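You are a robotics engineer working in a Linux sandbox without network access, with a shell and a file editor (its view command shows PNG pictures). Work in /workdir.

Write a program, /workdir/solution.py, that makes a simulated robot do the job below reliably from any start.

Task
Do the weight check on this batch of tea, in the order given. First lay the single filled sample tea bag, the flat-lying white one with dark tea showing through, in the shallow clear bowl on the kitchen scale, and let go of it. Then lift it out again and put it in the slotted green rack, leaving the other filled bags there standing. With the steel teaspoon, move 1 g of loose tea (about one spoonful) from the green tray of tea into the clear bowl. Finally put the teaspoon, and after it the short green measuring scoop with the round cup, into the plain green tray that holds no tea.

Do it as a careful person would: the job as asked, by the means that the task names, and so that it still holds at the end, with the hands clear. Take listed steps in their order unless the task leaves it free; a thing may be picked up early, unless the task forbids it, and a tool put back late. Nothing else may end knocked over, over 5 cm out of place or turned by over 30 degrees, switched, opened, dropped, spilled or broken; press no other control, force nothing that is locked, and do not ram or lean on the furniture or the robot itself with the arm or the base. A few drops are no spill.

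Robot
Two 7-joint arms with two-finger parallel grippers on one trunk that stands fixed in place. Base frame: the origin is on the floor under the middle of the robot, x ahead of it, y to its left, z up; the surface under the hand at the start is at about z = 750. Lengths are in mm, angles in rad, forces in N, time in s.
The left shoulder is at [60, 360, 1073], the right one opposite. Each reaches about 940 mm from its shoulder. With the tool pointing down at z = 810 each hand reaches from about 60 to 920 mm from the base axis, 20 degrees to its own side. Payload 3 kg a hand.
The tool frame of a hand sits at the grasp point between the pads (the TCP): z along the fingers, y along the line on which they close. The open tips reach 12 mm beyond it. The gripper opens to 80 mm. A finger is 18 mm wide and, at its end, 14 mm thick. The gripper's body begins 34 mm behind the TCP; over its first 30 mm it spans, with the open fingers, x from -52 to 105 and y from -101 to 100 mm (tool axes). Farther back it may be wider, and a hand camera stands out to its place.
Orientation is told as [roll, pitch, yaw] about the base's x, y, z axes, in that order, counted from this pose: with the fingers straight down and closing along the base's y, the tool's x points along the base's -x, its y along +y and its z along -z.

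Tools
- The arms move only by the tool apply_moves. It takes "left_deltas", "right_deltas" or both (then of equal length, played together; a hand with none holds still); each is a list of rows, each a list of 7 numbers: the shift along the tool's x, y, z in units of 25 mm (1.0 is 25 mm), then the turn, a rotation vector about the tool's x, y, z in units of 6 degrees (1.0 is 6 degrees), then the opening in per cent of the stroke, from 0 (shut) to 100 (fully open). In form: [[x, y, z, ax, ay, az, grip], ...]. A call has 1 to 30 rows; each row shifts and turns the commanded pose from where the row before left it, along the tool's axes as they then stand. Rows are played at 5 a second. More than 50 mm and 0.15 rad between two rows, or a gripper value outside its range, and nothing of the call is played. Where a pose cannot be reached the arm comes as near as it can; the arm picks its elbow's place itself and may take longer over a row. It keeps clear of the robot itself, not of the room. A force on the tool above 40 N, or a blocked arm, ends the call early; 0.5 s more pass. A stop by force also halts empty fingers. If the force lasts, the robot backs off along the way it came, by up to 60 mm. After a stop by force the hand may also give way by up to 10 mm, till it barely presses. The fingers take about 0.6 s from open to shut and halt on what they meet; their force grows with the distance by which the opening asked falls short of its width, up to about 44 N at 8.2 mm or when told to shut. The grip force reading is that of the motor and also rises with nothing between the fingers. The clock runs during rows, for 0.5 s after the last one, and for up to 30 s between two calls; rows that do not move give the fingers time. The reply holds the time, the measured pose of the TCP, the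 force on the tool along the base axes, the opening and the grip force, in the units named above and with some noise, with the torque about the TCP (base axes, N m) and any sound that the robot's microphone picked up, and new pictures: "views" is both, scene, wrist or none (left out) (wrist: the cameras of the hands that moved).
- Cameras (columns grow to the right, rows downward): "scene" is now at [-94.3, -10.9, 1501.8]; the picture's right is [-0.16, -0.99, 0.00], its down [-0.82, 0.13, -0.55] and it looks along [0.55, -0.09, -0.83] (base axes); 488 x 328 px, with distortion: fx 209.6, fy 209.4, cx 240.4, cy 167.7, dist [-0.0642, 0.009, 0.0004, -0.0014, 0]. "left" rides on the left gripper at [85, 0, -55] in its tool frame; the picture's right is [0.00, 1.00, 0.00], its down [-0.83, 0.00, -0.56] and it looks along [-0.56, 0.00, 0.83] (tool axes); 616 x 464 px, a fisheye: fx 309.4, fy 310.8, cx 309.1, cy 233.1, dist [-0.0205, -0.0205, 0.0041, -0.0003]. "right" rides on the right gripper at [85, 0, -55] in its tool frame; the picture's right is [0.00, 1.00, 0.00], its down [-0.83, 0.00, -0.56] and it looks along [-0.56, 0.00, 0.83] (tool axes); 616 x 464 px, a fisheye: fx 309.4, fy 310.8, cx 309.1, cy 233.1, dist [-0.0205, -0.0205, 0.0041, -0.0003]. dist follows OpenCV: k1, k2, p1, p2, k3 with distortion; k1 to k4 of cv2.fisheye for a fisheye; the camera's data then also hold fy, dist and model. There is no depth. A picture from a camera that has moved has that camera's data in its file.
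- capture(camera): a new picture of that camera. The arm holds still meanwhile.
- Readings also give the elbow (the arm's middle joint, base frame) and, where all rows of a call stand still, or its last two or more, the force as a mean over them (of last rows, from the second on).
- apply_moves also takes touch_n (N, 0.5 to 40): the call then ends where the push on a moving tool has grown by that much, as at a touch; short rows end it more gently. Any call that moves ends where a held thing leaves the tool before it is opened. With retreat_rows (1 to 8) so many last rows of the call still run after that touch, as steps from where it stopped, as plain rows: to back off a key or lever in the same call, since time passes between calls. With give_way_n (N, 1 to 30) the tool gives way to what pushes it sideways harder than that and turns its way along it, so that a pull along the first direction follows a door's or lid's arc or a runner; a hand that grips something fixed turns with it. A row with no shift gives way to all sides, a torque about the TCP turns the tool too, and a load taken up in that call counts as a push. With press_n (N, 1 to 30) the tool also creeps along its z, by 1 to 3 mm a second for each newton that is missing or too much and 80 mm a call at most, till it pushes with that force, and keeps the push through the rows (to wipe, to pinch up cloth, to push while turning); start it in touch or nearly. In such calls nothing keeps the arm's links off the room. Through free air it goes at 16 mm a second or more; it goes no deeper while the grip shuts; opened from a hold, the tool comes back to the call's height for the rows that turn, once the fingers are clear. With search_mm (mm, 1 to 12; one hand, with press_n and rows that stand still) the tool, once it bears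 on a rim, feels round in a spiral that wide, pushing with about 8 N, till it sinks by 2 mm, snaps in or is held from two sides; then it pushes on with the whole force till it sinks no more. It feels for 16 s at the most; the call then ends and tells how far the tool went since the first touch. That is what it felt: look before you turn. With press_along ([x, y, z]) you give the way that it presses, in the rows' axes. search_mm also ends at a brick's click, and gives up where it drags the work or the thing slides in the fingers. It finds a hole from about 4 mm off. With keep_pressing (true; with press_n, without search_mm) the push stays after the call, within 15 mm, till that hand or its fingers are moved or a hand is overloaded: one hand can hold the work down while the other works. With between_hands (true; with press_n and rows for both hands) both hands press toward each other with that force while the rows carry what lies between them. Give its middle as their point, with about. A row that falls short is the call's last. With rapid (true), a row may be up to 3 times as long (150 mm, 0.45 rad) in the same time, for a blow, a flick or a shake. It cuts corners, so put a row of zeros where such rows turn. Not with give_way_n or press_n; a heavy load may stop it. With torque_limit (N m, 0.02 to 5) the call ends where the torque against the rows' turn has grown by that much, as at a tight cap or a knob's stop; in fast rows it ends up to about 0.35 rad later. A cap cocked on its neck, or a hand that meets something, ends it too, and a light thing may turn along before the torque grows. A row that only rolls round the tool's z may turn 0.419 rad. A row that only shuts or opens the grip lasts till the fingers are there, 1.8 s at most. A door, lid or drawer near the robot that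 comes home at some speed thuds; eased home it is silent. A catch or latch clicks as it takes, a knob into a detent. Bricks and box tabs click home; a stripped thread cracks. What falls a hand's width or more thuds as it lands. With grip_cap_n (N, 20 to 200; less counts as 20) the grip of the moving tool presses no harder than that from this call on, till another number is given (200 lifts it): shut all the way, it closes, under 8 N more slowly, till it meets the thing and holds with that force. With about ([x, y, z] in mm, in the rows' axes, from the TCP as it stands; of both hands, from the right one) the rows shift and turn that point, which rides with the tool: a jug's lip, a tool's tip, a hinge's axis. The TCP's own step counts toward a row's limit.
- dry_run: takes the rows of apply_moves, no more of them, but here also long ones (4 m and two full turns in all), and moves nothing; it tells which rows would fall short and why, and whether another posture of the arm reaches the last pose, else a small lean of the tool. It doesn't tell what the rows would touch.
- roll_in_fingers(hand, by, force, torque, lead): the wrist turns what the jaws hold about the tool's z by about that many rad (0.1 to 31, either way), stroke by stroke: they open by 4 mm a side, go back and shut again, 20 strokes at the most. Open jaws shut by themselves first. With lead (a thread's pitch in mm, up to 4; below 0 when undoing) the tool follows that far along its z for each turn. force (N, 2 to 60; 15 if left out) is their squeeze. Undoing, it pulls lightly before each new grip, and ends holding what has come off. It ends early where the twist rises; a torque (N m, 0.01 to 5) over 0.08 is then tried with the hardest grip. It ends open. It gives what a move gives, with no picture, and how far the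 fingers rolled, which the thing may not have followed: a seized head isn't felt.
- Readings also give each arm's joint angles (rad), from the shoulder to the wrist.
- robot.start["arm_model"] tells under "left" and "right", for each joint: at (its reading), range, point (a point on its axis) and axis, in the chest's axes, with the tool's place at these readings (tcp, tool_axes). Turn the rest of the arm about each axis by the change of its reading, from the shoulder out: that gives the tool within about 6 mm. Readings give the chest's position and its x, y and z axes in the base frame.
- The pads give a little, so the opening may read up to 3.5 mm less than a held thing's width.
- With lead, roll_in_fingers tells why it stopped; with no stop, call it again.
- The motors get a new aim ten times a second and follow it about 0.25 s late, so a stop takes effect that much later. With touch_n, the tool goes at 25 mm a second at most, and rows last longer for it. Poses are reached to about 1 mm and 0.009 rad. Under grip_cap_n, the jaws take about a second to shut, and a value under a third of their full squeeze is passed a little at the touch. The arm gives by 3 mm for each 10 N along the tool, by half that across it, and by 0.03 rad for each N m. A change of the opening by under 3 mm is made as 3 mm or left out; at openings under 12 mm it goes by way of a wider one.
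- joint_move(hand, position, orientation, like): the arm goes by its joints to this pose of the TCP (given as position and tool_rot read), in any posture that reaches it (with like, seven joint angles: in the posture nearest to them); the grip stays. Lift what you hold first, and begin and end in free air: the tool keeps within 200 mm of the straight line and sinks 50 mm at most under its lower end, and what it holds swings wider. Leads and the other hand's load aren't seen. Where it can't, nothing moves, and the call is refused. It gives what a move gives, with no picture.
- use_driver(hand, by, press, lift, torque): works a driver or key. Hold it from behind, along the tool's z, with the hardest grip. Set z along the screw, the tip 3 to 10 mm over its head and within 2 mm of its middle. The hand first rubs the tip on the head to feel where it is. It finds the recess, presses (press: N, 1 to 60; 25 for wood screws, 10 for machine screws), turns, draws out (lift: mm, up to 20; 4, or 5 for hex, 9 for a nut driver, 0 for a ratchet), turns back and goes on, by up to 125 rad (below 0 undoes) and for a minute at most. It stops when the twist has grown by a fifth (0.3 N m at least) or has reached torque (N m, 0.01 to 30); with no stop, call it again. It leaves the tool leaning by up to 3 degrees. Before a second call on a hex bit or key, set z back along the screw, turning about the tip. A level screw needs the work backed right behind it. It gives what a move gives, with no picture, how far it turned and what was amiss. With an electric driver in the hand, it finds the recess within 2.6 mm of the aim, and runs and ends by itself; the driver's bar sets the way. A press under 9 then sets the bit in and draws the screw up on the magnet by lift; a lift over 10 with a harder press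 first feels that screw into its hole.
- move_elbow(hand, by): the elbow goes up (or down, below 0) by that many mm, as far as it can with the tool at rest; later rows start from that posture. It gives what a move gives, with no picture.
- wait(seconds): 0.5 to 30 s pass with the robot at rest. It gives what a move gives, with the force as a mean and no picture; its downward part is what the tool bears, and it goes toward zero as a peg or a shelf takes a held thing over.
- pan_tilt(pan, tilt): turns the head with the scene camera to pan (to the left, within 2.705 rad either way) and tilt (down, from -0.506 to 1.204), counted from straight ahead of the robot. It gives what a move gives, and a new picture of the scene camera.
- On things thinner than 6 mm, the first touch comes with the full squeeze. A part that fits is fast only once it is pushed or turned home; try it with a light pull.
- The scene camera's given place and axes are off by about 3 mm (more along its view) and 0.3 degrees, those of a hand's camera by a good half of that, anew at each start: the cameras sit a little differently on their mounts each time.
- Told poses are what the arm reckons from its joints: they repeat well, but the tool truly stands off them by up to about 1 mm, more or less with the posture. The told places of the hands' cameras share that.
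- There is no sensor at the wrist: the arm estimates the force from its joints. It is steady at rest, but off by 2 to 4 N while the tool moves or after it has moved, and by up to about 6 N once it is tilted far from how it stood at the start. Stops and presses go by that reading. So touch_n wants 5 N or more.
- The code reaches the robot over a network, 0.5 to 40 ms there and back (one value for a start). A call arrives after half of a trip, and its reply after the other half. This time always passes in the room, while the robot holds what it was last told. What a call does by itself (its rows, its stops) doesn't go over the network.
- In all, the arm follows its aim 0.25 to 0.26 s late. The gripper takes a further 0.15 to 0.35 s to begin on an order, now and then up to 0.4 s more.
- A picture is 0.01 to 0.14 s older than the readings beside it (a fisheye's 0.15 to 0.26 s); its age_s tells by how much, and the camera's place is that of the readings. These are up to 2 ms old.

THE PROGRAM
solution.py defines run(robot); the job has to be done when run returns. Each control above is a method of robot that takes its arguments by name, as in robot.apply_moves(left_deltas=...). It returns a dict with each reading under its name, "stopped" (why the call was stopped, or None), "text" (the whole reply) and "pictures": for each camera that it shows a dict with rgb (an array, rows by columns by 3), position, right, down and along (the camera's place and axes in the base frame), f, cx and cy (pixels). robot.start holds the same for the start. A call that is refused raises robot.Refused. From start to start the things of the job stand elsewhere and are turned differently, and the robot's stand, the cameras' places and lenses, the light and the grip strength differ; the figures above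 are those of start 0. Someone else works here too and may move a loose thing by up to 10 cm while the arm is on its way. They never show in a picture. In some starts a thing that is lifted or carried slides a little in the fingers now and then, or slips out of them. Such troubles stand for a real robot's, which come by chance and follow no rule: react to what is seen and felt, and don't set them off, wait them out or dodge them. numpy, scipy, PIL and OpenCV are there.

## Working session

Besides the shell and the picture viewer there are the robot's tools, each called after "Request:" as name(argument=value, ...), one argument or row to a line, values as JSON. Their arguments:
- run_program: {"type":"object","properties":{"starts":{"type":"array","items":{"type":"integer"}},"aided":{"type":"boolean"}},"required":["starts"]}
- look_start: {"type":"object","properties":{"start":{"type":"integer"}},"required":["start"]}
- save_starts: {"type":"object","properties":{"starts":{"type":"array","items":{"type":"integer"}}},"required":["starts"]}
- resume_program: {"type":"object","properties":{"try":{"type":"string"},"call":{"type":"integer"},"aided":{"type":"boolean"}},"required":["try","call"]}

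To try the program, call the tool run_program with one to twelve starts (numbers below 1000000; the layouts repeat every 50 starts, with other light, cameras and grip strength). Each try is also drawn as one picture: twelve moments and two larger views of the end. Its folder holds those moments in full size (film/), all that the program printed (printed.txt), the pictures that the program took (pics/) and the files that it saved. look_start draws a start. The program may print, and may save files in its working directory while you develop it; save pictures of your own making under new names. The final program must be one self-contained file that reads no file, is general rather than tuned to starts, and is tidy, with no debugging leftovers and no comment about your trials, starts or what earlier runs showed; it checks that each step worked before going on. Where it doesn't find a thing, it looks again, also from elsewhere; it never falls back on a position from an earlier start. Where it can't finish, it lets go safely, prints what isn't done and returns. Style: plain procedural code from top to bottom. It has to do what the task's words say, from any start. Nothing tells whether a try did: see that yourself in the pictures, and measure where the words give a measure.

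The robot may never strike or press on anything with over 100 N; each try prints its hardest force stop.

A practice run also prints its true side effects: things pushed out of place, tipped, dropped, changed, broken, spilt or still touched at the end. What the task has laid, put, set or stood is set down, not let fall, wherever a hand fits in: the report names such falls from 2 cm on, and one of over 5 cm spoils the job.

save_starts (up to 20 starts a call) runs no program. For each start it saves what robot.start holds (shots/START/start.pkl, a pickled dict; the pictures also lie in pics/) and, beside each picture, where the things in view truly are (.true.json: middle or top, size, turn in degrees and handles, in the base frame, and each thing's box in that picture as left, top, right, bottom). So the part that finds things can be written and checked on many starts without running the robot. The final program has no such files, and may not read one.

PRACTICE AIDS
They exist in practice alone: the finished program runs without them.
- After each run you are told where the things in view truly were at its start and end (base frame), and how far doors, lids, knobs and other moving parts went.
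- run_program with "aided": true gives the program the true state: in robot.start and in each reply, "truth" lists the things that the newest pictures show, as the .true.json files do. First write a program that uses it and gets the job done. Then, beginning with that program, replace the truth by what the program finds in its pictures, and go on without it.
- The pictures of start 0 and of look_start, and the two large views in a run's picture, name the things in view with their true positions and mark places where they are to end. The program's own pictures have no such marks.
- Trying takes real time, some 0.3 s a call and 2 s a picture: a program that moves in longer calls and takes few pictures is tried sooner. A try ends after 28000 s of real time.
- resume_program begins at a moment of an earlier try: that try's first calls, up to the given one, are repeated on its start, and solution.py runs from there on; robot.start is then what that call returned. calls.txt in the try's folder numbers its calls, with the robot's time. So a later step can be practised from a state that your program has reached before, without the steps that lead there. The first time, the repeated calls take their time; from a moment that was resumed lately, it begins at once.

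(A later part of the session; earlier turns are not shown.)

Request:
run_program(
  starts=[20,21,22,23,24,25,26,27,28,29],
)

```text
start 20: the program ran to its end; ended at 416 s after 261 calls; force stops 0; side effects: none; picture: runs/070_start20/film.png
truly, at the start (base frame, mm): sample tea bag middle [590.0, 17.0, 757.0], turned -90.0 degrees; weighing bowl middle [729.0, -364.0, 801.0], turned -90.0 degrees; slotted rack middle [801.0, 215.0, 781.0], turned -90.0 degrees; teaspoon middle [532.0, -116.0, 757.0], turned -54.0 degrees; tea tray middle [802.0, -180.0, 780.0], turned -88.0 degrees; bright green tray middle [791.0, -14.0, 780.0], turned -87.0 degrees; measuring scoop middle [527.0, -313.0, 763.0], turned 84.0 degrees; kitchen scale middle [706.0, -358.0, 766.0], turned -105.0 degrees; filled tea bag middle [703.0, 123.0, 825.0], turned -89.0 degrees; empty tea bag middle [676.0, -502.0, 756.0]; empty tea bag middle [677.0, -506.0, 758.0]; empty tea bag middle [687.0, -516.0, 757.0]; empty tea bag middle [766.0, -515.0, 797.0]; filled tea bag middle [723.0, 124.0, 825.0], turned -90.0 degrees; pink basket middle [747.0, -512.0, 786.0], turned -91.0 degrees; filled tea bag middle [710.0, 200.0, 825.0], turned -89.0 degrees
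truly, at the end (base frame, mm): sample tea bag middle [643.0, 165.0, 781.0]; weighing bowl middle [729.0, -364.0, 801.0], turned -90.0 degrees; slotted rack middle [801.0, 216.0, 781.0], turned -90.0 degrees; teaspoon middle [809.0, -39.0, 761.0], turned 3.0 degrees; tea tray middle [802.0, -180.0, 780.0], turned -88.0 degrees; bright green tray middle [789.0, -14.0, 780.0], turned -87.0 degrees; measuring scoop middle [719.0, -6.0, 767.0], turned 57.0 degrees; kitchen scale middle [706.0, -358.0, 766.0], turned -105.0 degrees; empty tea bag middle [677.0, -506.0, 758.0]; empty tea bag middle [687.0, -516.0, 757.0]; pink basket middle [747.0, -512.0, 786.0], turned -91.0 degrees; empty tea bag middle [766.0, -515.0, 797.0]
truly, parts that move: tare button slides from 0 (shut) to 2 (open) mm: -0 at the start, -0 to -0 on the way, -0 at the end; power button slides from 0 (shut) to 2 (open) mm: -0 at the start, -0 to -0 on the way, -0 at the end
tea in the bowl: about 1.03 g
done

start 21: the program ran to its end; ended at 409 s after 261 calls; force stops 1, the hardest at 40 N; side effects: none; picture: runs/070_start21/film.png
truly, at the start (base frame, mm): sample tea bag middle [590.0, 117.0, 757.0], turned -90.0 degrees; weighing bowl middle [729.0, -264.0, 801.0], turned -90.0 degrees; slotted rack middle [801.0, 315.0, 781.0], turned -90.0 degrees; teaspoon middle [548.0, -79.0, 757.0], turned -121.0 degrees; tea tray middle [802.0, -80.0, 780.0], turned -89.0 degrees; bright green tray middle [791.0, 86.0, 780.0], turned -87.0 degrees; measuring scoop middle [549.0, -200.0, 763.0], turned -1.0 degrees; tare button middle [639.0, -251.0, 772.0], slid to -0.0 (shut 0.0, open 2.0); filled tea bag middle [703.0, 223.0, 825.0], turned -89.0 degrees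; filled tea bag middle [723.0, 223.0, 825.0], turned -90.0 degrees; filled tea bag middle [710.0, 299.0, 825.0], turned -89.0 degrees; filled tea bag middle [740.0, 223.0, 824.0], turned -89.0 degrees; filled tea bag middle [727.0, 298.0, 826.0], turned -91.0 degrees; filled tea bag middle [757.0, 222.0, 826.0], turned -90.0 degrees; kitchen scale middle [706.0, -258.0, 766.0], turned -105.0 degrees; filled tea bag middle [748.0, 299.0, 824.0], turned -89.0 degrees
truly, at the end (base frame, mm): sample tea bag middle [636.0, 256.0, 782.0]; weighing bowl middle [729.0, -264.0, 801.0], turned -90.0 degrees; slotted rack middle [801.0, 315.0, 781.0], turned -90.0 degrees; teaspoon middle [761.0, 58.0, 761.0], turned 3.0 degrees; tea tray middle [802.0, -80.0, 780.0], turned -89.0 degrees; bright green tray middle [791.0, 86.0, 780.0], turned -87.0 degrees; measuring scoop middle [725.0, 93.0, 767.0], turned 38.0 degrees; tare button middle [639.0, -251.0, 772.0], slid to -0.0 (shut 0.0, open 2.0); empty tea bag middle [676.0, -402.0, 756.0]; empty tea bag middle [677.0, -407.0, 758.0]; kitchen scale middle [706.0, -258.0, 766.0], turned -105.0 degrees; empty tea bag middle [687.0, -416.0, 757.0]; pink basket middle [747.0, -413.0, 786.0], turned -91.0 degrees; empty tea bag middle [766.0, -416.0, 797.0]; bag bundle middle [795.0, -414.0, 798.0], turned -91.0 degrees; filled tea bag middle [717.0, 374.0, 826.0], turned -89.0 degrees
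truly, parts that move: tare button slides from 0 (shut) to 2 (open) mm: -0 at the start, -0 to -0 on the way, -0 at the end; power button slides from 0 (shut) to 2 (open) mm: -0 at the start, -0 to -0 on the way, -0 at the end
tea in the bowl: about 1.25 g
done

start 22: the program ran to its end; ended at 457 s after 283 calls; force stops 0; side effects: none; picture: runs/070_start22/film.png
truly, at the start (base frame, mm): sample tea bag middle [490.0, 17.0, 757.0], turned -90.0 degrees; weighing bowl middle [629.0, -364.0, 801.0], turned -90.0 degrees; slotted rack middle [701.0, 215.0, 781.0], turned -90.0 degrees; teaspoon middle [468.0, -137.0, 757.0], turned 174.0 degrees; tea tray middle [702.0, -180.0, 780.0], turned -89.0 degrees; bright green tray middle [691.0, -14.0, 780.0], turned -87.0 degrees; measuring scoop middle [423.0, -308.0, 763.0], turned -71.0 degrees; power button middle [545.0, -331.0, 772.0], slid to -0.0 (shut 0.0, open 2.0); tare button middle [539.0, -351.0, 772.0], slid to -0.0 (shut 0.0, open 2.0); kitchen scale middle [606.0, -358.0, 766.0], turned -105.0 degrees; filled tea bag middle [603.0, 123.0, 825.0], turned -89.0 degrees; filled tea bag middle [623.0, 123.0, 825.0], turned -90.0 degrees; filled tea bag middle [640.0, 123.0, 824.0], turned -89.0 degrees; filled tea bag middle [657.0, 122.0, 826.0], turned -90.0 degrees; filled tea bag middle [610.0, 199.0, 825.0], turned -89.0 degrees; filled tea bag middle [678.0, 123.0, 825.0], turned -91.0 degrees
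truly, at the end (base frame, mm): sample tea bag middle [546.0, 163.0, 781.0]; weighing bowl middle [629.0, -365.0, 801.0], turned -90.0 degrees; slotted rack middle [701.0, 215.0, 781.0], turned -90.0 degrees; teaspoon middle [721.0, -38.0, 761.0], turned 3.0 degrees; tea tray middle [702.0, -180.0, 780.0], turned -89.0 degrees; bright green tray middle [691.0, -14.0, 780.0], turned -87.0 degrees; measuring scoop middle [611.0, -27.0, 767.0], turned -123.0 degrees; power button middle [545.0, -331.0, 772.0], slid to -0.0 (shut 0.0, open 2.0); tare button middle [539.0, -351.0, 772.0], slid to -0.0 (shut 0.0, open 2.0); kitchen scale middle [606.0, -358.0, 766.0], turned -105.0 degrees; empty tea bag middle [577.0, -507.0, 758.0]; empty tea bag middle [587.0, -516.0, 757.0]; empty tea bag middle [666.0, -516.0, 797.0]; pink basket middle [647.0, -513.0, 786.0], turned -91.0 degrees; bag bundle middle [695.0, -514.0, 798.0], turned -91.0 degrees; filled tea bag middle [617.0, 274.0, 826.0], turned -89.0 degrees
truly, parts that move: power button slides from 0 (shut) to 2 (open) mm: -0 at the start, -0 to -0 on the way, -0 at the end; tare button slides from 0 (shut) to 2 (open) mm: -0 at the start, -0 to -0 on the way, -0 at the end
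tea in the bowl: about 1.05 g
done

start 23: the program ran to its end; ended at 406 s after 258 calls; force stops 0; side effects: none; picture: runs/070_start23/film.png
truly, at the start (base frame, mm): sample tea bag middle [590.0, 17.0, 757.0], turned -90.0 degrees; weighing bowl middle [729.0, -364.0, 801.0], turned -90.0 degrees; slotted rack middle [801.0, 215.0, 781.0], turned -90.0 degrees; teaspoon middle [595.0, -144.0, 757.0], turned -105.0 degrees; tea tray middle [802.0, -180.0, 780.0], turned -88.0 degrees; bright green tray middle [791.0, -14.0, 780.0], turned -87.0 degrees; measuring scoop middle [534.0, -513.0, 763.0], turned -15.0 degrees; filled tea bag middle [703.0, 123.0, 825.0], turned -89.0 degrees; filled tea bag middle [723.0, 124.0, 825.0], turned -90.0 degrees; filled tea bag middle [740.0, 123.0, 824.0], turned -89.0 degrees; filled tea bag middle [757.0, 122.0, 826.0], turned -90.0 degrees; filled tea bag middle [710.0, 200.0, 825.0], turned -89.0 degrees; filled tea bag middle [778.0, 123.0, 825.0], turned -91.0 degrees; filled tea bag middle [727.0, 199.0, 826.0], turned -91.0 degrees; filled tea bag middle [747.0, 199.0, 824.0], turned -89.0 degrees; filled tea bag middle [795.0, 123.0, 825.0], turned -90.0 degrees
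truly, at the end (base frame, mm): sample tea bag middle [643.0, 165.0, 782.0]; weighing bowl middle [729.0, -364.0, 801.0], turned -90.0 degrees; slotted rack middle [801.0, 216.0, 781.0], turned -90.0 degrees; teaspoon middle [808.0, -40.0, 761.0], turned 4.0 degrees; tea tray middle [802.0, -180.0, 780.0], turned -89.0 degrees; bright green tray middle [791.0, -14.0, 780.0], turned -87.0 degrees; measuring scoop middle [714.0, -10.0, 767.0], turned 38.0 degrees; tare button middle [639.0, -351.0, 772.0], slid to -0.0 (shut 0.0, open 2.0); power button middle [645.0, -331.0, 772.0], slid to -0.0 (shut 0.0, open 2.0); kitchen scale middle [706.0, -358.0, 766.0], turned -105.0 degrees; empty tea bag middle [676.0, -502.0, 756.0]; empty tea bag middle [677.0, -506.0, 758.0]; empty tea bag middle [687.0, -516.0, 757.0]; pink basket middle [747.0, -512.0, 786.0], turned -91.0 degrees; empty tea bag middle [766.0, -515.0, 797.0]
truly, parts that move: power button slides from 0 (shut) to 2 (open) mm: -0 at the start, -0 to -0 on the way, -0 at the end; tare button slides from 0 (shut) to 2 (open) mm: -0 at the start, -0 to -0 on the way, -0 at the end
tea in the bowl: about 1.14 g
done

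start 24: the program ran to its end; ended at 462 s after 290 calls; force stops 0; side effects: none; picture: runs/070_start24/film.png
truly, at the start (base frame, mm): sample tea bag middle [540.0, 67.0, 757.0], turned -90.0 degrees; weighing bowl middle [679.0, -314.0, 801.0], turned -90.0 degrees; slotted rack middle [751.0, 265.0, 781.0], turned -90.0 degrees; teaspoon middle [527.0, -57.0, 757.0], turned -74.0 degrees; tea tray middle [752.0, -130.0, 780.0], turned -88.0 degrees; bright green tray middle [741.0, 36.0, 780.0], turned -87.0 degrees; measuring scoop middle [492.0, -514.0, 763.0], turned -104.0 degrees; filled tea bag middle [653.0, 173.0, 825.0], turned -89.0 degrees; filled tea bag middle [673.0, 174.0, 825.0], turned -90.0 degrees; filled tea bag middle [690.0, 173.0, 824.0], turned -89.0 degrees; filled tea bag middle [707.0, 172.0, 826.0], turned -90.0 degrees; filled tea bag middle [660.0, 250.0, 825.0], turned -89.0 degrees; filled tea bag middle [728.0, 173.0, 825.0], turned -91.0 degrees; filled tea bag middle [677.0, 249.0, 826.0], turned -91.0 degrees; filled tea bag middle [697.0, 249.0, 824.0], turned -89.0 degrees; filled tea bag middle [745.0, 173.0, 825.0], turned -90.0 degrees
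truly, at the end (base frame, mm): sample tea bag middle [592.0, 215.0, 782.0]; weighing bowl middle [680.0, -314.0, 801.0], turned -90.0 degrees; slotted rack middle [751.0, 266.0, 781.0], turned -90.0 degrees; teaspoon middle [770.0, 11.0, 761.0], turned 3.0 degrees; tea tray middle [752.0, -130.0, 780.0], turned -88.0 degrees; bright green tray middle [741.0, 36.0, 780.0], turned -87.0 degrees; measuring scoop middle [656.0, 21.0, 767.0], turned -86.0 degrees; tare button middle [589.0, -301.0, 772.0], slid to -0.0 (shut 0.0, open 2.0); power button middle [595.0, -281.0, 772.0], slid to -0.0 (shut 0.0, open 2.0); kitchen scale middle [656.0, -308.0, 766.0], turned -105.0 degrees; empty tea bag middle [626.0, -452.0, 756.0]; empty tea bag middle [627.0, -456.0, 758.0]; empty tea bag middle [637.0, -466.0, 757.0]; pink basket middle [697.0, -462.0, 786.0], turned -91.0 degrees; empty tea bag middle [716.0, -465.0, 797.0]; bag bundle middle [745.0, -464.0, 798.0], turned -91.0 degrees
truly, parts that move: tare button slides from 0 (shut) to 2 (open) mm: -0 at the start, -0 to -0 on the way, -0 at the end; power button slides from 0 (shut) to 2 (open) mm: -0 at the start, -0 to -0 on the way, -0 at the end
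tea in the bowl: about 1.01 g
done

start 25: the program ran to its end; ended at 384 s after 249 calls; force stops 0; side effects: none; picture: runs/070_start25/film.png
truly, at the start (base frame, mm): sample tea bag middle [540.0, 117.0, 757.0], turned -90.0 degrees; weighing bowl middle [679.0, -264.0, 801.0], turned -90.0 degrees; slotted rack middle [751.0, 315.0, 781.0], turned -90.0 degrees; teaspoon middle [490.0, -44.0, 757.0], turned 119.0 degrees; tea tray middle [752.0, -80.0, 780.0], turned -89.0 degrees; bright green tray middle [741.0, 86.0, 780.0], turned -87.0 degrees; measuring scoop middle [481.0, -337.0, 763.0], turned 166.0 degrees; filled tea bag middle [653.0, 223.0, 825.0], turned -89.0 degrees; filled tea bag middle [673.0, 223.0, 825.0], turned -90.0 degrees; filled tea bag middle [690.0, 223.0, 824.0], turned -89.0 degrees; filled tea bag middle [660.0, 299.0, 825.0], turned -89.0 degrees; filled tea bag middle [707.0, 222.0, 826.0], turned -90.0 degrees; filled tea bag middle [677.0, 298.0, 826.0], turned -91.0 degrees; tare button middle [589.0, -251.0, 772.0], slid to -0.0 (shut 0.0, open 2.0); filled tea bag middle [728.0, 223.0, 825.0], turned -91.0 degrees; power button middle [595.0, -231.0, 772.0], slid to -0.0 (shut 0.0, open 2.0)
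truly, at the end (base frame, mm): sample tea bag middle [589.0, 254.0, 782.0]; weighing bowl middle [679.0, -265.0, 801.0], turned -90.0 degrees; slotted rack middle [751.0, 315.0, 781.0], turned -90.0 degrees; teaspoon middle [759.0, 60.0, 761.0], turned 3.0 degrees; tea tray middle [752.0, -80.0, 780.0], turned -89.0 degrees; bright green tray middle [741.0, 86.0, 780.0], turned -87.0 degrees; measuring scoop middle [663.0, 91.0, 767.0], turned 40.0 degrees; tare button middle [589.0, -251.0, 772.0], slid to -0.0 (shut 0.0, open 2.0); power button middle [595.0, -231.0, 772.0], slid to -0.0 (shut 0.0, open 2.0); kitchen scale middle [656.0, -258.0, 766.0], turned -105.0 degrees; empty tea bag middle [626.0, -402.0, 756.0]; empty tea bag middle [627.0, -407.0, 758.0]; empty tea bag middle [637.0, -416.0, 757.0]; pink basket middle [697.0, -413.0, 786.0], turned -91.0 degrees; empty tea bag middle [716.0, -416.0, 797.0]; bag bundle middle [745.0, -414.0, 798.0], turned -91.0 degrees
truly, parts that move: tare button slides from 0 (shut) to 2 (open) mm: -0 at the start, -0 to -0 on the way, -0 at the end; power button slides from 0 (shut) to 2 (open) mm: -0 at the start, -0 to -0 on the way, -0 at the end
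tea in the bowl: about 1.15 g
done

start 26: the program ran to its end; ended at 354 s after 229 calls; force stops 0; side effects: none; picture: runs/070_start26/film.png
truly, at the start (base frame, mm): sample tea bag middle [540.0, 17.0, 757.0], turned -90.0 degrees; weighing bowl middle [679.0, -364.0, 801.0], turned -90.0 degrees; slotted rack middle [751.0, 215.0, 781.0], turned -90.0 degrees; teaspoon middle [471.0, -218.0, 757.0], turned -86.0 degrees; tea tray middle [752.0, -180.0, 780.0], turned -88.0 degrees; bright green tray middle [741.0, -14.0, 780.0], turned -87.0 degrees; measuring scoop middle [475.0, -384.0, 763.0], turned 5.0 degrees; filled tea bag middle [653.0, 123.0, 825.0], turned -89.0 degrees; filled tea bag middle [673.0, 124.0, 825.0], turned -90.0 degrees; filled tea bag middle [690.0, 123.0, 824.0], turned -89.0 degrees; filled tea bag middle [660.0, 200.0, 825.0], turned -89.0 degrees; filled tea bag middle [707.0, 122.0, 826.0], turned -90.0 degrees; filled tea bag middle [677.0, 199.0, 826.0], turned -91.0 degrees; filled tea bag middle [728.0, 123.0, 825.0], turned -91.0 degrees; filled tea bag middle [697.0, 199.0, 824.0], turned -89.0 degrees; filled tea bag middle [745.0, 123.0, 825.0], turned -90.0 degrees
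truly, at the end (base frame, mm): sample tea bag middle [594.0, 167.0, 781.0]; weighing bowl middle [679.0, -364.0, 801.0], turned -91.0 degrees; slotted rack middle [751.0, 216.0, 781.0], turned -90.0 degrees; teaspoon middle [769.0, -38.0, 761.0], turned 4.0 degrees; tea tray middle [752.0, -180.0, 780.0], turned -89.0 degrees; bright green tray middle [742.0, -14.0, 780.0], turned -87.0 degrees; measuring scoop middle [671.0, -4.0, 767.0], turned 52.0 degrees; power button middle [595.0, -331.0, 772.0], slid to -0.0 (shut 0.0, open 2.0); tare button middle [589.0, -351.0, 772.0], slid to -0.0 (shut 0.0, open 2.0); kitchen scale middle [656.0, -358.0, 766.0], turned -105.0 degrees; empty tea bag middle [627.0, -506.0, 758.0]; empty tea bag middle [637.0, -516.0, 757.0]; pink basket middle [697.0, -512.0, 786.0], turned -91.0 degrees; empty tea bag middle [716.0, -515.0, 797.0]; bag bundle middle [745.0, -514.0, 798.0], turned -91.0 degrees; filled tea bag middle [667.0, 274.0, 826.0], turned -89.0 degrees
truly, parts that move: tare button slides from 0 (shut) to 2 (open) mm: -0 at the start, -0 to -0 on the way, -0 at the end; power button slides from 0 (shut) to 2 (open) mm: -0 at the start, -0 to -0 on the way, -0 at the end
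tea in the bowl: about 0.92 g
done

start 27: the program ran to its end; ended at 789 s after 421 calls; force stops 0; side effects: none; picture: runs/070_start27/film.png
truly, at the start (base frame, mm): sample tea bag middle [540.0, 67.0, 757.0], turned -90.0 degrees; weighing bowl middle [679.0, -314.0, 801.0], turned -90.0 degrees; slotted rack middle [751.0, 265.0, 781.0], turned -90.0 degrees; teaspoon middle [500.0, -68.0, 757.0], turned 137.0 degrees; tea tray middle [880.0, -219.0, 780.0], turned 0.0 degrees; bright green tray middle [741.0, 36.0, 780.0], turned -87.0 degrees; measuring scoop middle [475.0, -311.0, 763.0], turned 5.0 degrees; filled tea bag middle [653.0, 173.0, 825.0], turned -89.0 degrees; filled tea bag middle [673.0, 174.0, 825.0], turned -90.0 degrees; filled tea bag middle [690.0, 173.0, 824.0], turned -89.0 degrees; filled tea bag middle [707.0, 172.0, 826.0], turned -90.0 degrees; filled tea bag middle [660.0, 250.0, 825.0], turned -89.0 degrees; tare button middle [589.0, -301.0, 772.0], slid to -0.0 (shut 0.0, open 2.0); power button middle [595.0, -281.0, 772.0], slid to -0.0 (shut 0.0, open 2.0); filled tea bag middle [677.0, 249.0, 826.0], turned -91.0 degrees; filled tea bag middle [728.0, 173.0, 825.0], turned -91.0 degrees
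truly, at the end (base frame, mm): sample tea bag middle [540.0, 67.0, 757.0], turned -90.0 degrees; weighing bowl middle [679.0, -314.0, 801.0], turned -90.0 degrees; slotted rack middle [751.0, 265.0, 781.0], turned -90.0 degrees; teaspoon middle [500.0, -68.0, 757.0], turned 137.0 degrees; tea tray middle [880.0, -219.0, 780.0], turned 0.0 degrees; bright green tray middle [741.0, 36.0, 780.0], turned -87.0 degrees; measuring scoop middle [475.0, -311.0, 763.0], turned 5.0 degrees; tare button middle [589.0, -301.0, 772.0], slid to -0.0 (shut 0.0, open 2.0); power button middle [595.0, -281.0, 772.0], slid to -0.0 (shut 0.0, open 2.0); kitchen scale middle [656.0, -308.0, 766.0], turned -105.0 degrees; empty tea bag middle [626.0, -452.0, 756.0]; empty tea bag middle [627.0, -456.0, 758.0]; empty tea bag middle [637.0, -466.0, 757.0]; pink basket middle [697.0, -462.0, 786.0], turned -91.0 degrees; empty tea bag middle [716.0, -465.0, 797.0]; bag bundle middle [745.0, -464.0, 798.0], turned -91.0 degrees
truly, parts that move: tare button slides from 0 (shut) to 2 (open) mm: -0 at the start, -0 to -0 on the way, -0 at the end; power button slides from 0 (shut) to 2 (open) mm: -0 at the start, -0 to -0 on the way, -0 at the end
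take_stock: the tea tray cannot be found
take_stock: the tea tray cannot be found
take_stock: the tea tray cannot be found
take_stock: the tea tray cannot be found
take_stock: the tea tray cannot be found
take_stock: the tea tray cannot be found
take_stock: the tea tray cannot be found
take_stock: the tea tray cannot be found
take_stock: the tea tray cannot be found
take_stock: the tea tray cannot be found
take_stock: the tea tray cannot be found
take_stock: the tea tray cannot be found
not done: find the things; lay the sample bag in the bowl; put the sample bag in the rack; spoon 1 g of tea into the bowl; put the teaspoon in the plain tray; put the scoop in the plain tray

start 28: the program ran to its end; ended at 497 s after 308 calls; force stops 0; side effects: none; picture: runs/070_start28/film.png
truly, at the start (base frame, mm): sample tea bag middle [490.0, 67.0, 757.0], turned -90.0 degrees; weighing bowl middle [629.0, -314.0, 801.0], turned -90.0 degrees; slotted rack middle [701.0, 265.0, 781.0], turned -90.0 degrees; teaspoon middle [433.0, -108.0, 757.0], turned 111.0 degrees; tea tray middle [702.0, -130.0, 780.0], turned -88.0 degrees; bright green tray middle [691.0, 36.0, 780.0], turned -87.0 degrees; measuring scoop middle [432.0, -552.0, 763.0], turned -104.0 degrees; tare button middle [539.0, -301.0, 772.0], slid to -0.0 (shut 0.0, open 2.0); empty tea bag middle [666.0, -465.0, 797.0]; power button middle [545.0, -281.0, 772.0], slid to -0.0 (shut 0.0, open 2.0); filled tea bag middle [603.0, 173.0, 825.0], turned -89.0 degrees; empty tea bag middle [577.0, -456.0, 758.0]; empty tea bag middle [576.0, -452.0, 756.0]; pink basket middle [647.0, -462.0, 786.0], turned -91.0 degrees; empty tea bag middle [567.0, -458.0, 754.0]; empty tea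 bag middle [576.0, -463.0, 755.0]
truly, at the end (base frame, mm): sample tea bag middle [549.0, 216.0, 781.0]; weighing bowl middle [629.0, -314.0, 801.0], turned -90.0 degrees; slotted rack middle [701.0, 266.0, 781.0], turned -90.0 degrees; teaspoon middle [722.0, 11.0, 761.0], turned 3.0 degrees; tea tray middle [702.0, -130.0, 780.0], turned -88.0 degrees; bright green tray middle [691.0, 36.0, 780.0], turned -87.0 degrees; measuring scoop middle [611.0, 25.0, 767.0], turned -107.0 degrees; tare button middle [539.0, -301.0, 772.0], slid to -0.0 (shut 0.0, open 2.0); power button middle [545.0, -281.0, 772.0], slid to -0.0 (shut 0.0, open 2.0); kitchen scale middle [606.0, -308.0, 766.0], turned -105.0 degrees; empty tea bag middle [576.0, -452.0, 756.0]; empty tea bag middle [577.0, -456.0, 758.0]; empty tea bag middle [587.0, -466.0, 757.0]; empty tea bag middle [666.0, -465.0, 797.0]; pink basket middle [647.0, -462.0, 786.0], turned -91.0 degrees; bag bundle middle [695.0, -464.0, 798.0], turned -91.0 degrees
truly, parts that move: tare button slides from 0 (shut) to 2 (open) mm: -0 at the start, -0 to -0 on the way, -0 at the end; power button slides from 0 (shut) to 2 (open) mm: -0 at the start, -0 to -0 on the way, -0 at the end
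tea in the bowl: about 0.94 g
done

start 29: the program ran to its end; ended at 375 s after 242 calls; force stops 0; side effects: none; picture: runs/070_start29/film.png
truly, at the start (base frame, mm): sample tea bag middle [540.0, 67.0, 757.0], turned -90.0 degrees; weighing bowl middle [679.0, -314.0, 801.0], turned -90.0 degrees; slotted rack middle [751.0, 265.0, 781.0], turned -90.0 degrees; teaspoon middle [508.0, -102.0, 757.0], turned -135.0 degrees; tea tray middle [752.0, -130.0, 780.0], turned -88.0 degrees; bright green tray middle [741.0, 36.0, 780.0], turned -87.0 degrees; measuring scoop middle [488.0, -365.0, 763.0], turned -68.0 degrees; tare button middle [589.0, -301.0, 772.0], slid to -0.0 (shut 0.0, open 2.0); power button middle [595.0, -281.0, 772.0], slid to -0.0 (shut 0.0, open 2.0); empty tea bag middle [716.0, -465.0, 797.0]; kitchen scale middle [656.0, -308.0, 766.0], turned -105.0 degrees; filled tea bag middle [653.0, 173.0, 825.0], turned -89.0 degrees; empty tea bag middle [627.0, -456.0, 758.0]; empty tea bag middle [626.0, -452.0, 756.0]; filled tea bag middle [673.0, 174.0, 825.0], turned -90.0 degrees; empty tea bag middle [617.0, -458.0, 754.0]
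truly, at the end (base frame, mm): sample tea bag middle [591.0, 214.0, 781.0]; weighing bowl middle [679.0, -314.0, 801.0], turned -90.0 degrees; slotted rack middle [751.0, 266.0, 781.0], turned -90.0 degrees; teaspoon middle [772.0, 13.0, 761.0], turned 3.0 degrees; tea tray middle [752.0, -130.0, 780.0], turned -88.0 degrees; bright green tray middle [742.0, 36.0, 780.0], turned -87.0 degrees; measuring scoop middle [680.0, 39.0, 767.0], turned 41.0 degrees; tare button middle [589.0, -301.0, 772.0], slid to -0.0 (shut 0.0, open 2.0); power button middle [595.0, -281.0, 772.0], slid to -0.0 (shut 0.0, open 2.0); kitchen scale middle [656.0, -308.0, 766.0], turned -105.0 degrees; empty tea bag middle [626.0, -452.0, 756.0]; empty tea bag middle [627.0, -456.0, 758.0]; empty tea bag middle [637.0, -466.0, 757.0]; pink basket middle [697.0, -462.0, 786.0], turned -91.0 degrees; empty tea bag middle [716.0, -465.0, 797.0]; bag bundle middle [745.0, -464.0, 798.0], turned -91.0 degrees
truly, parts that move: tare button slides from 0 (shut) to 2 (open) mm: -0 at the start, -0 to -0 on the way, -0 at the end; power button slides from 0 (shut) to 2 (open) mm: -0 at the start, -0 to -0 on the way, -0 at the end
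tea in the bowl: about 0.91 g
done
```

View /workdir/runs/070_start27/film.png

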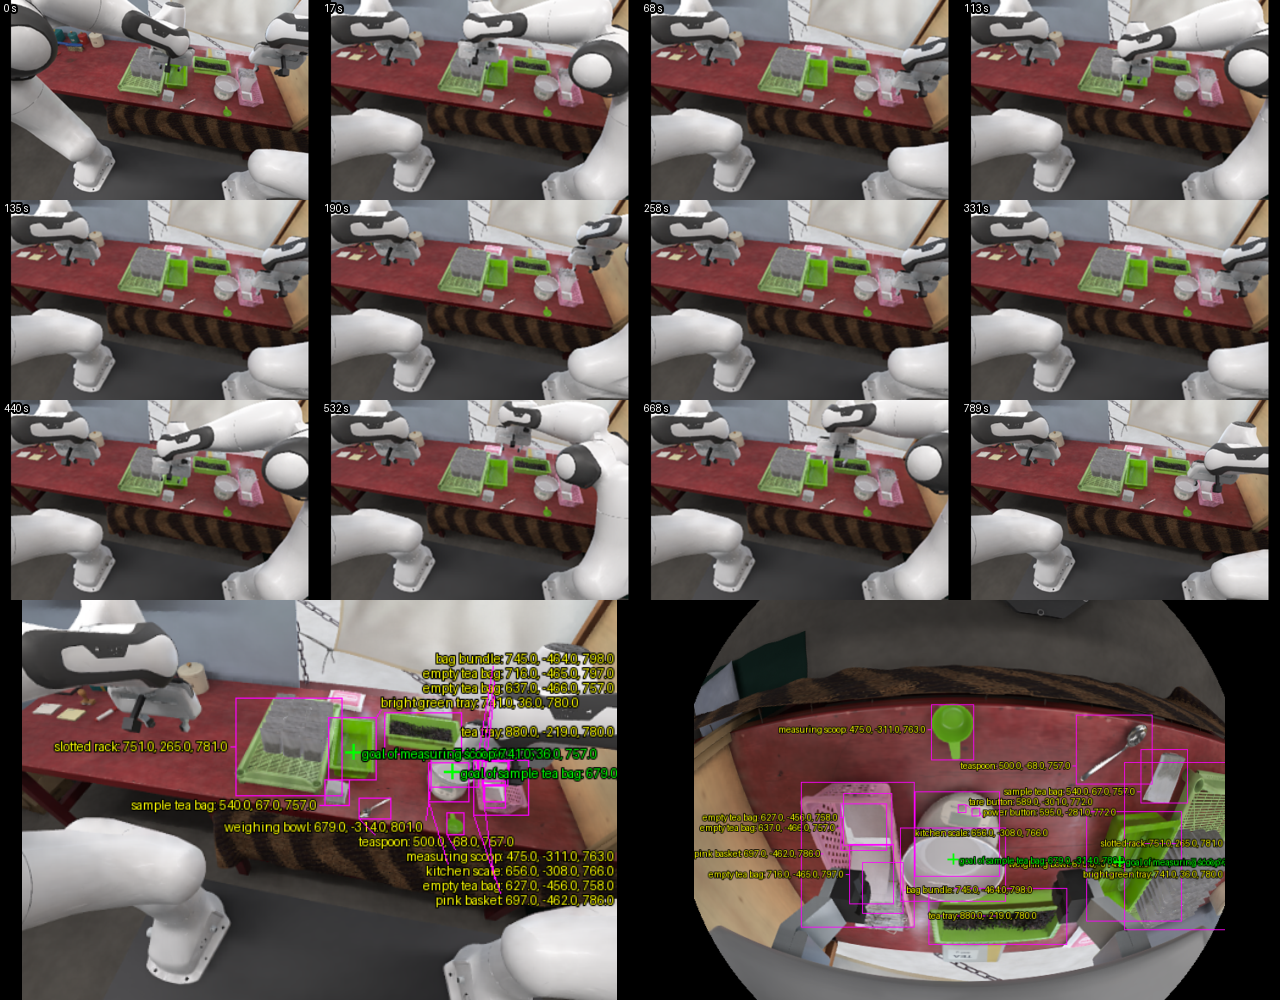

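```bash
cd /workdir; ls runs/070_start27/pics | head -30; ls runs/070_start27/film
```

```text
000_left.json
000_left.png
000_right.json
000_right.png
000_scene.json
000_scene.png
005_right.json
005_right.png
008_right.json
008_right.png
012_right.json
012_right.png
015_right.json
015_right.png
019_right.json
019_right.png
023_right.json
023_right.png
026_right.json
026_right.png
030_right.json
030_right.png
033_right.json
033_right.png
037_right.json
037_right.png
040_right.json
040_right.png
046_right.json
046_right.png
00_0s.png
01_17s.png
02_68s.png
03_113s.png
04_135s.png
05_190s.png
06_258s.png
07_331s.png
08_440s.png
09_532s.png
10_668s.png
11_789s.png
```

```bash
cd /workdir; ls; wc -l src/*.py
```

```text
__pycache__
dev
log.txt
pics
runs
shots
solution.py
src
start0
tools
view
  229 src/a_head.py
   98 src/b_vision.py
  141 src/c_motion.py
  127 src/d_find.py
  250 src/e_handle.py
  388 src/f_steps.py
 1233 total
```

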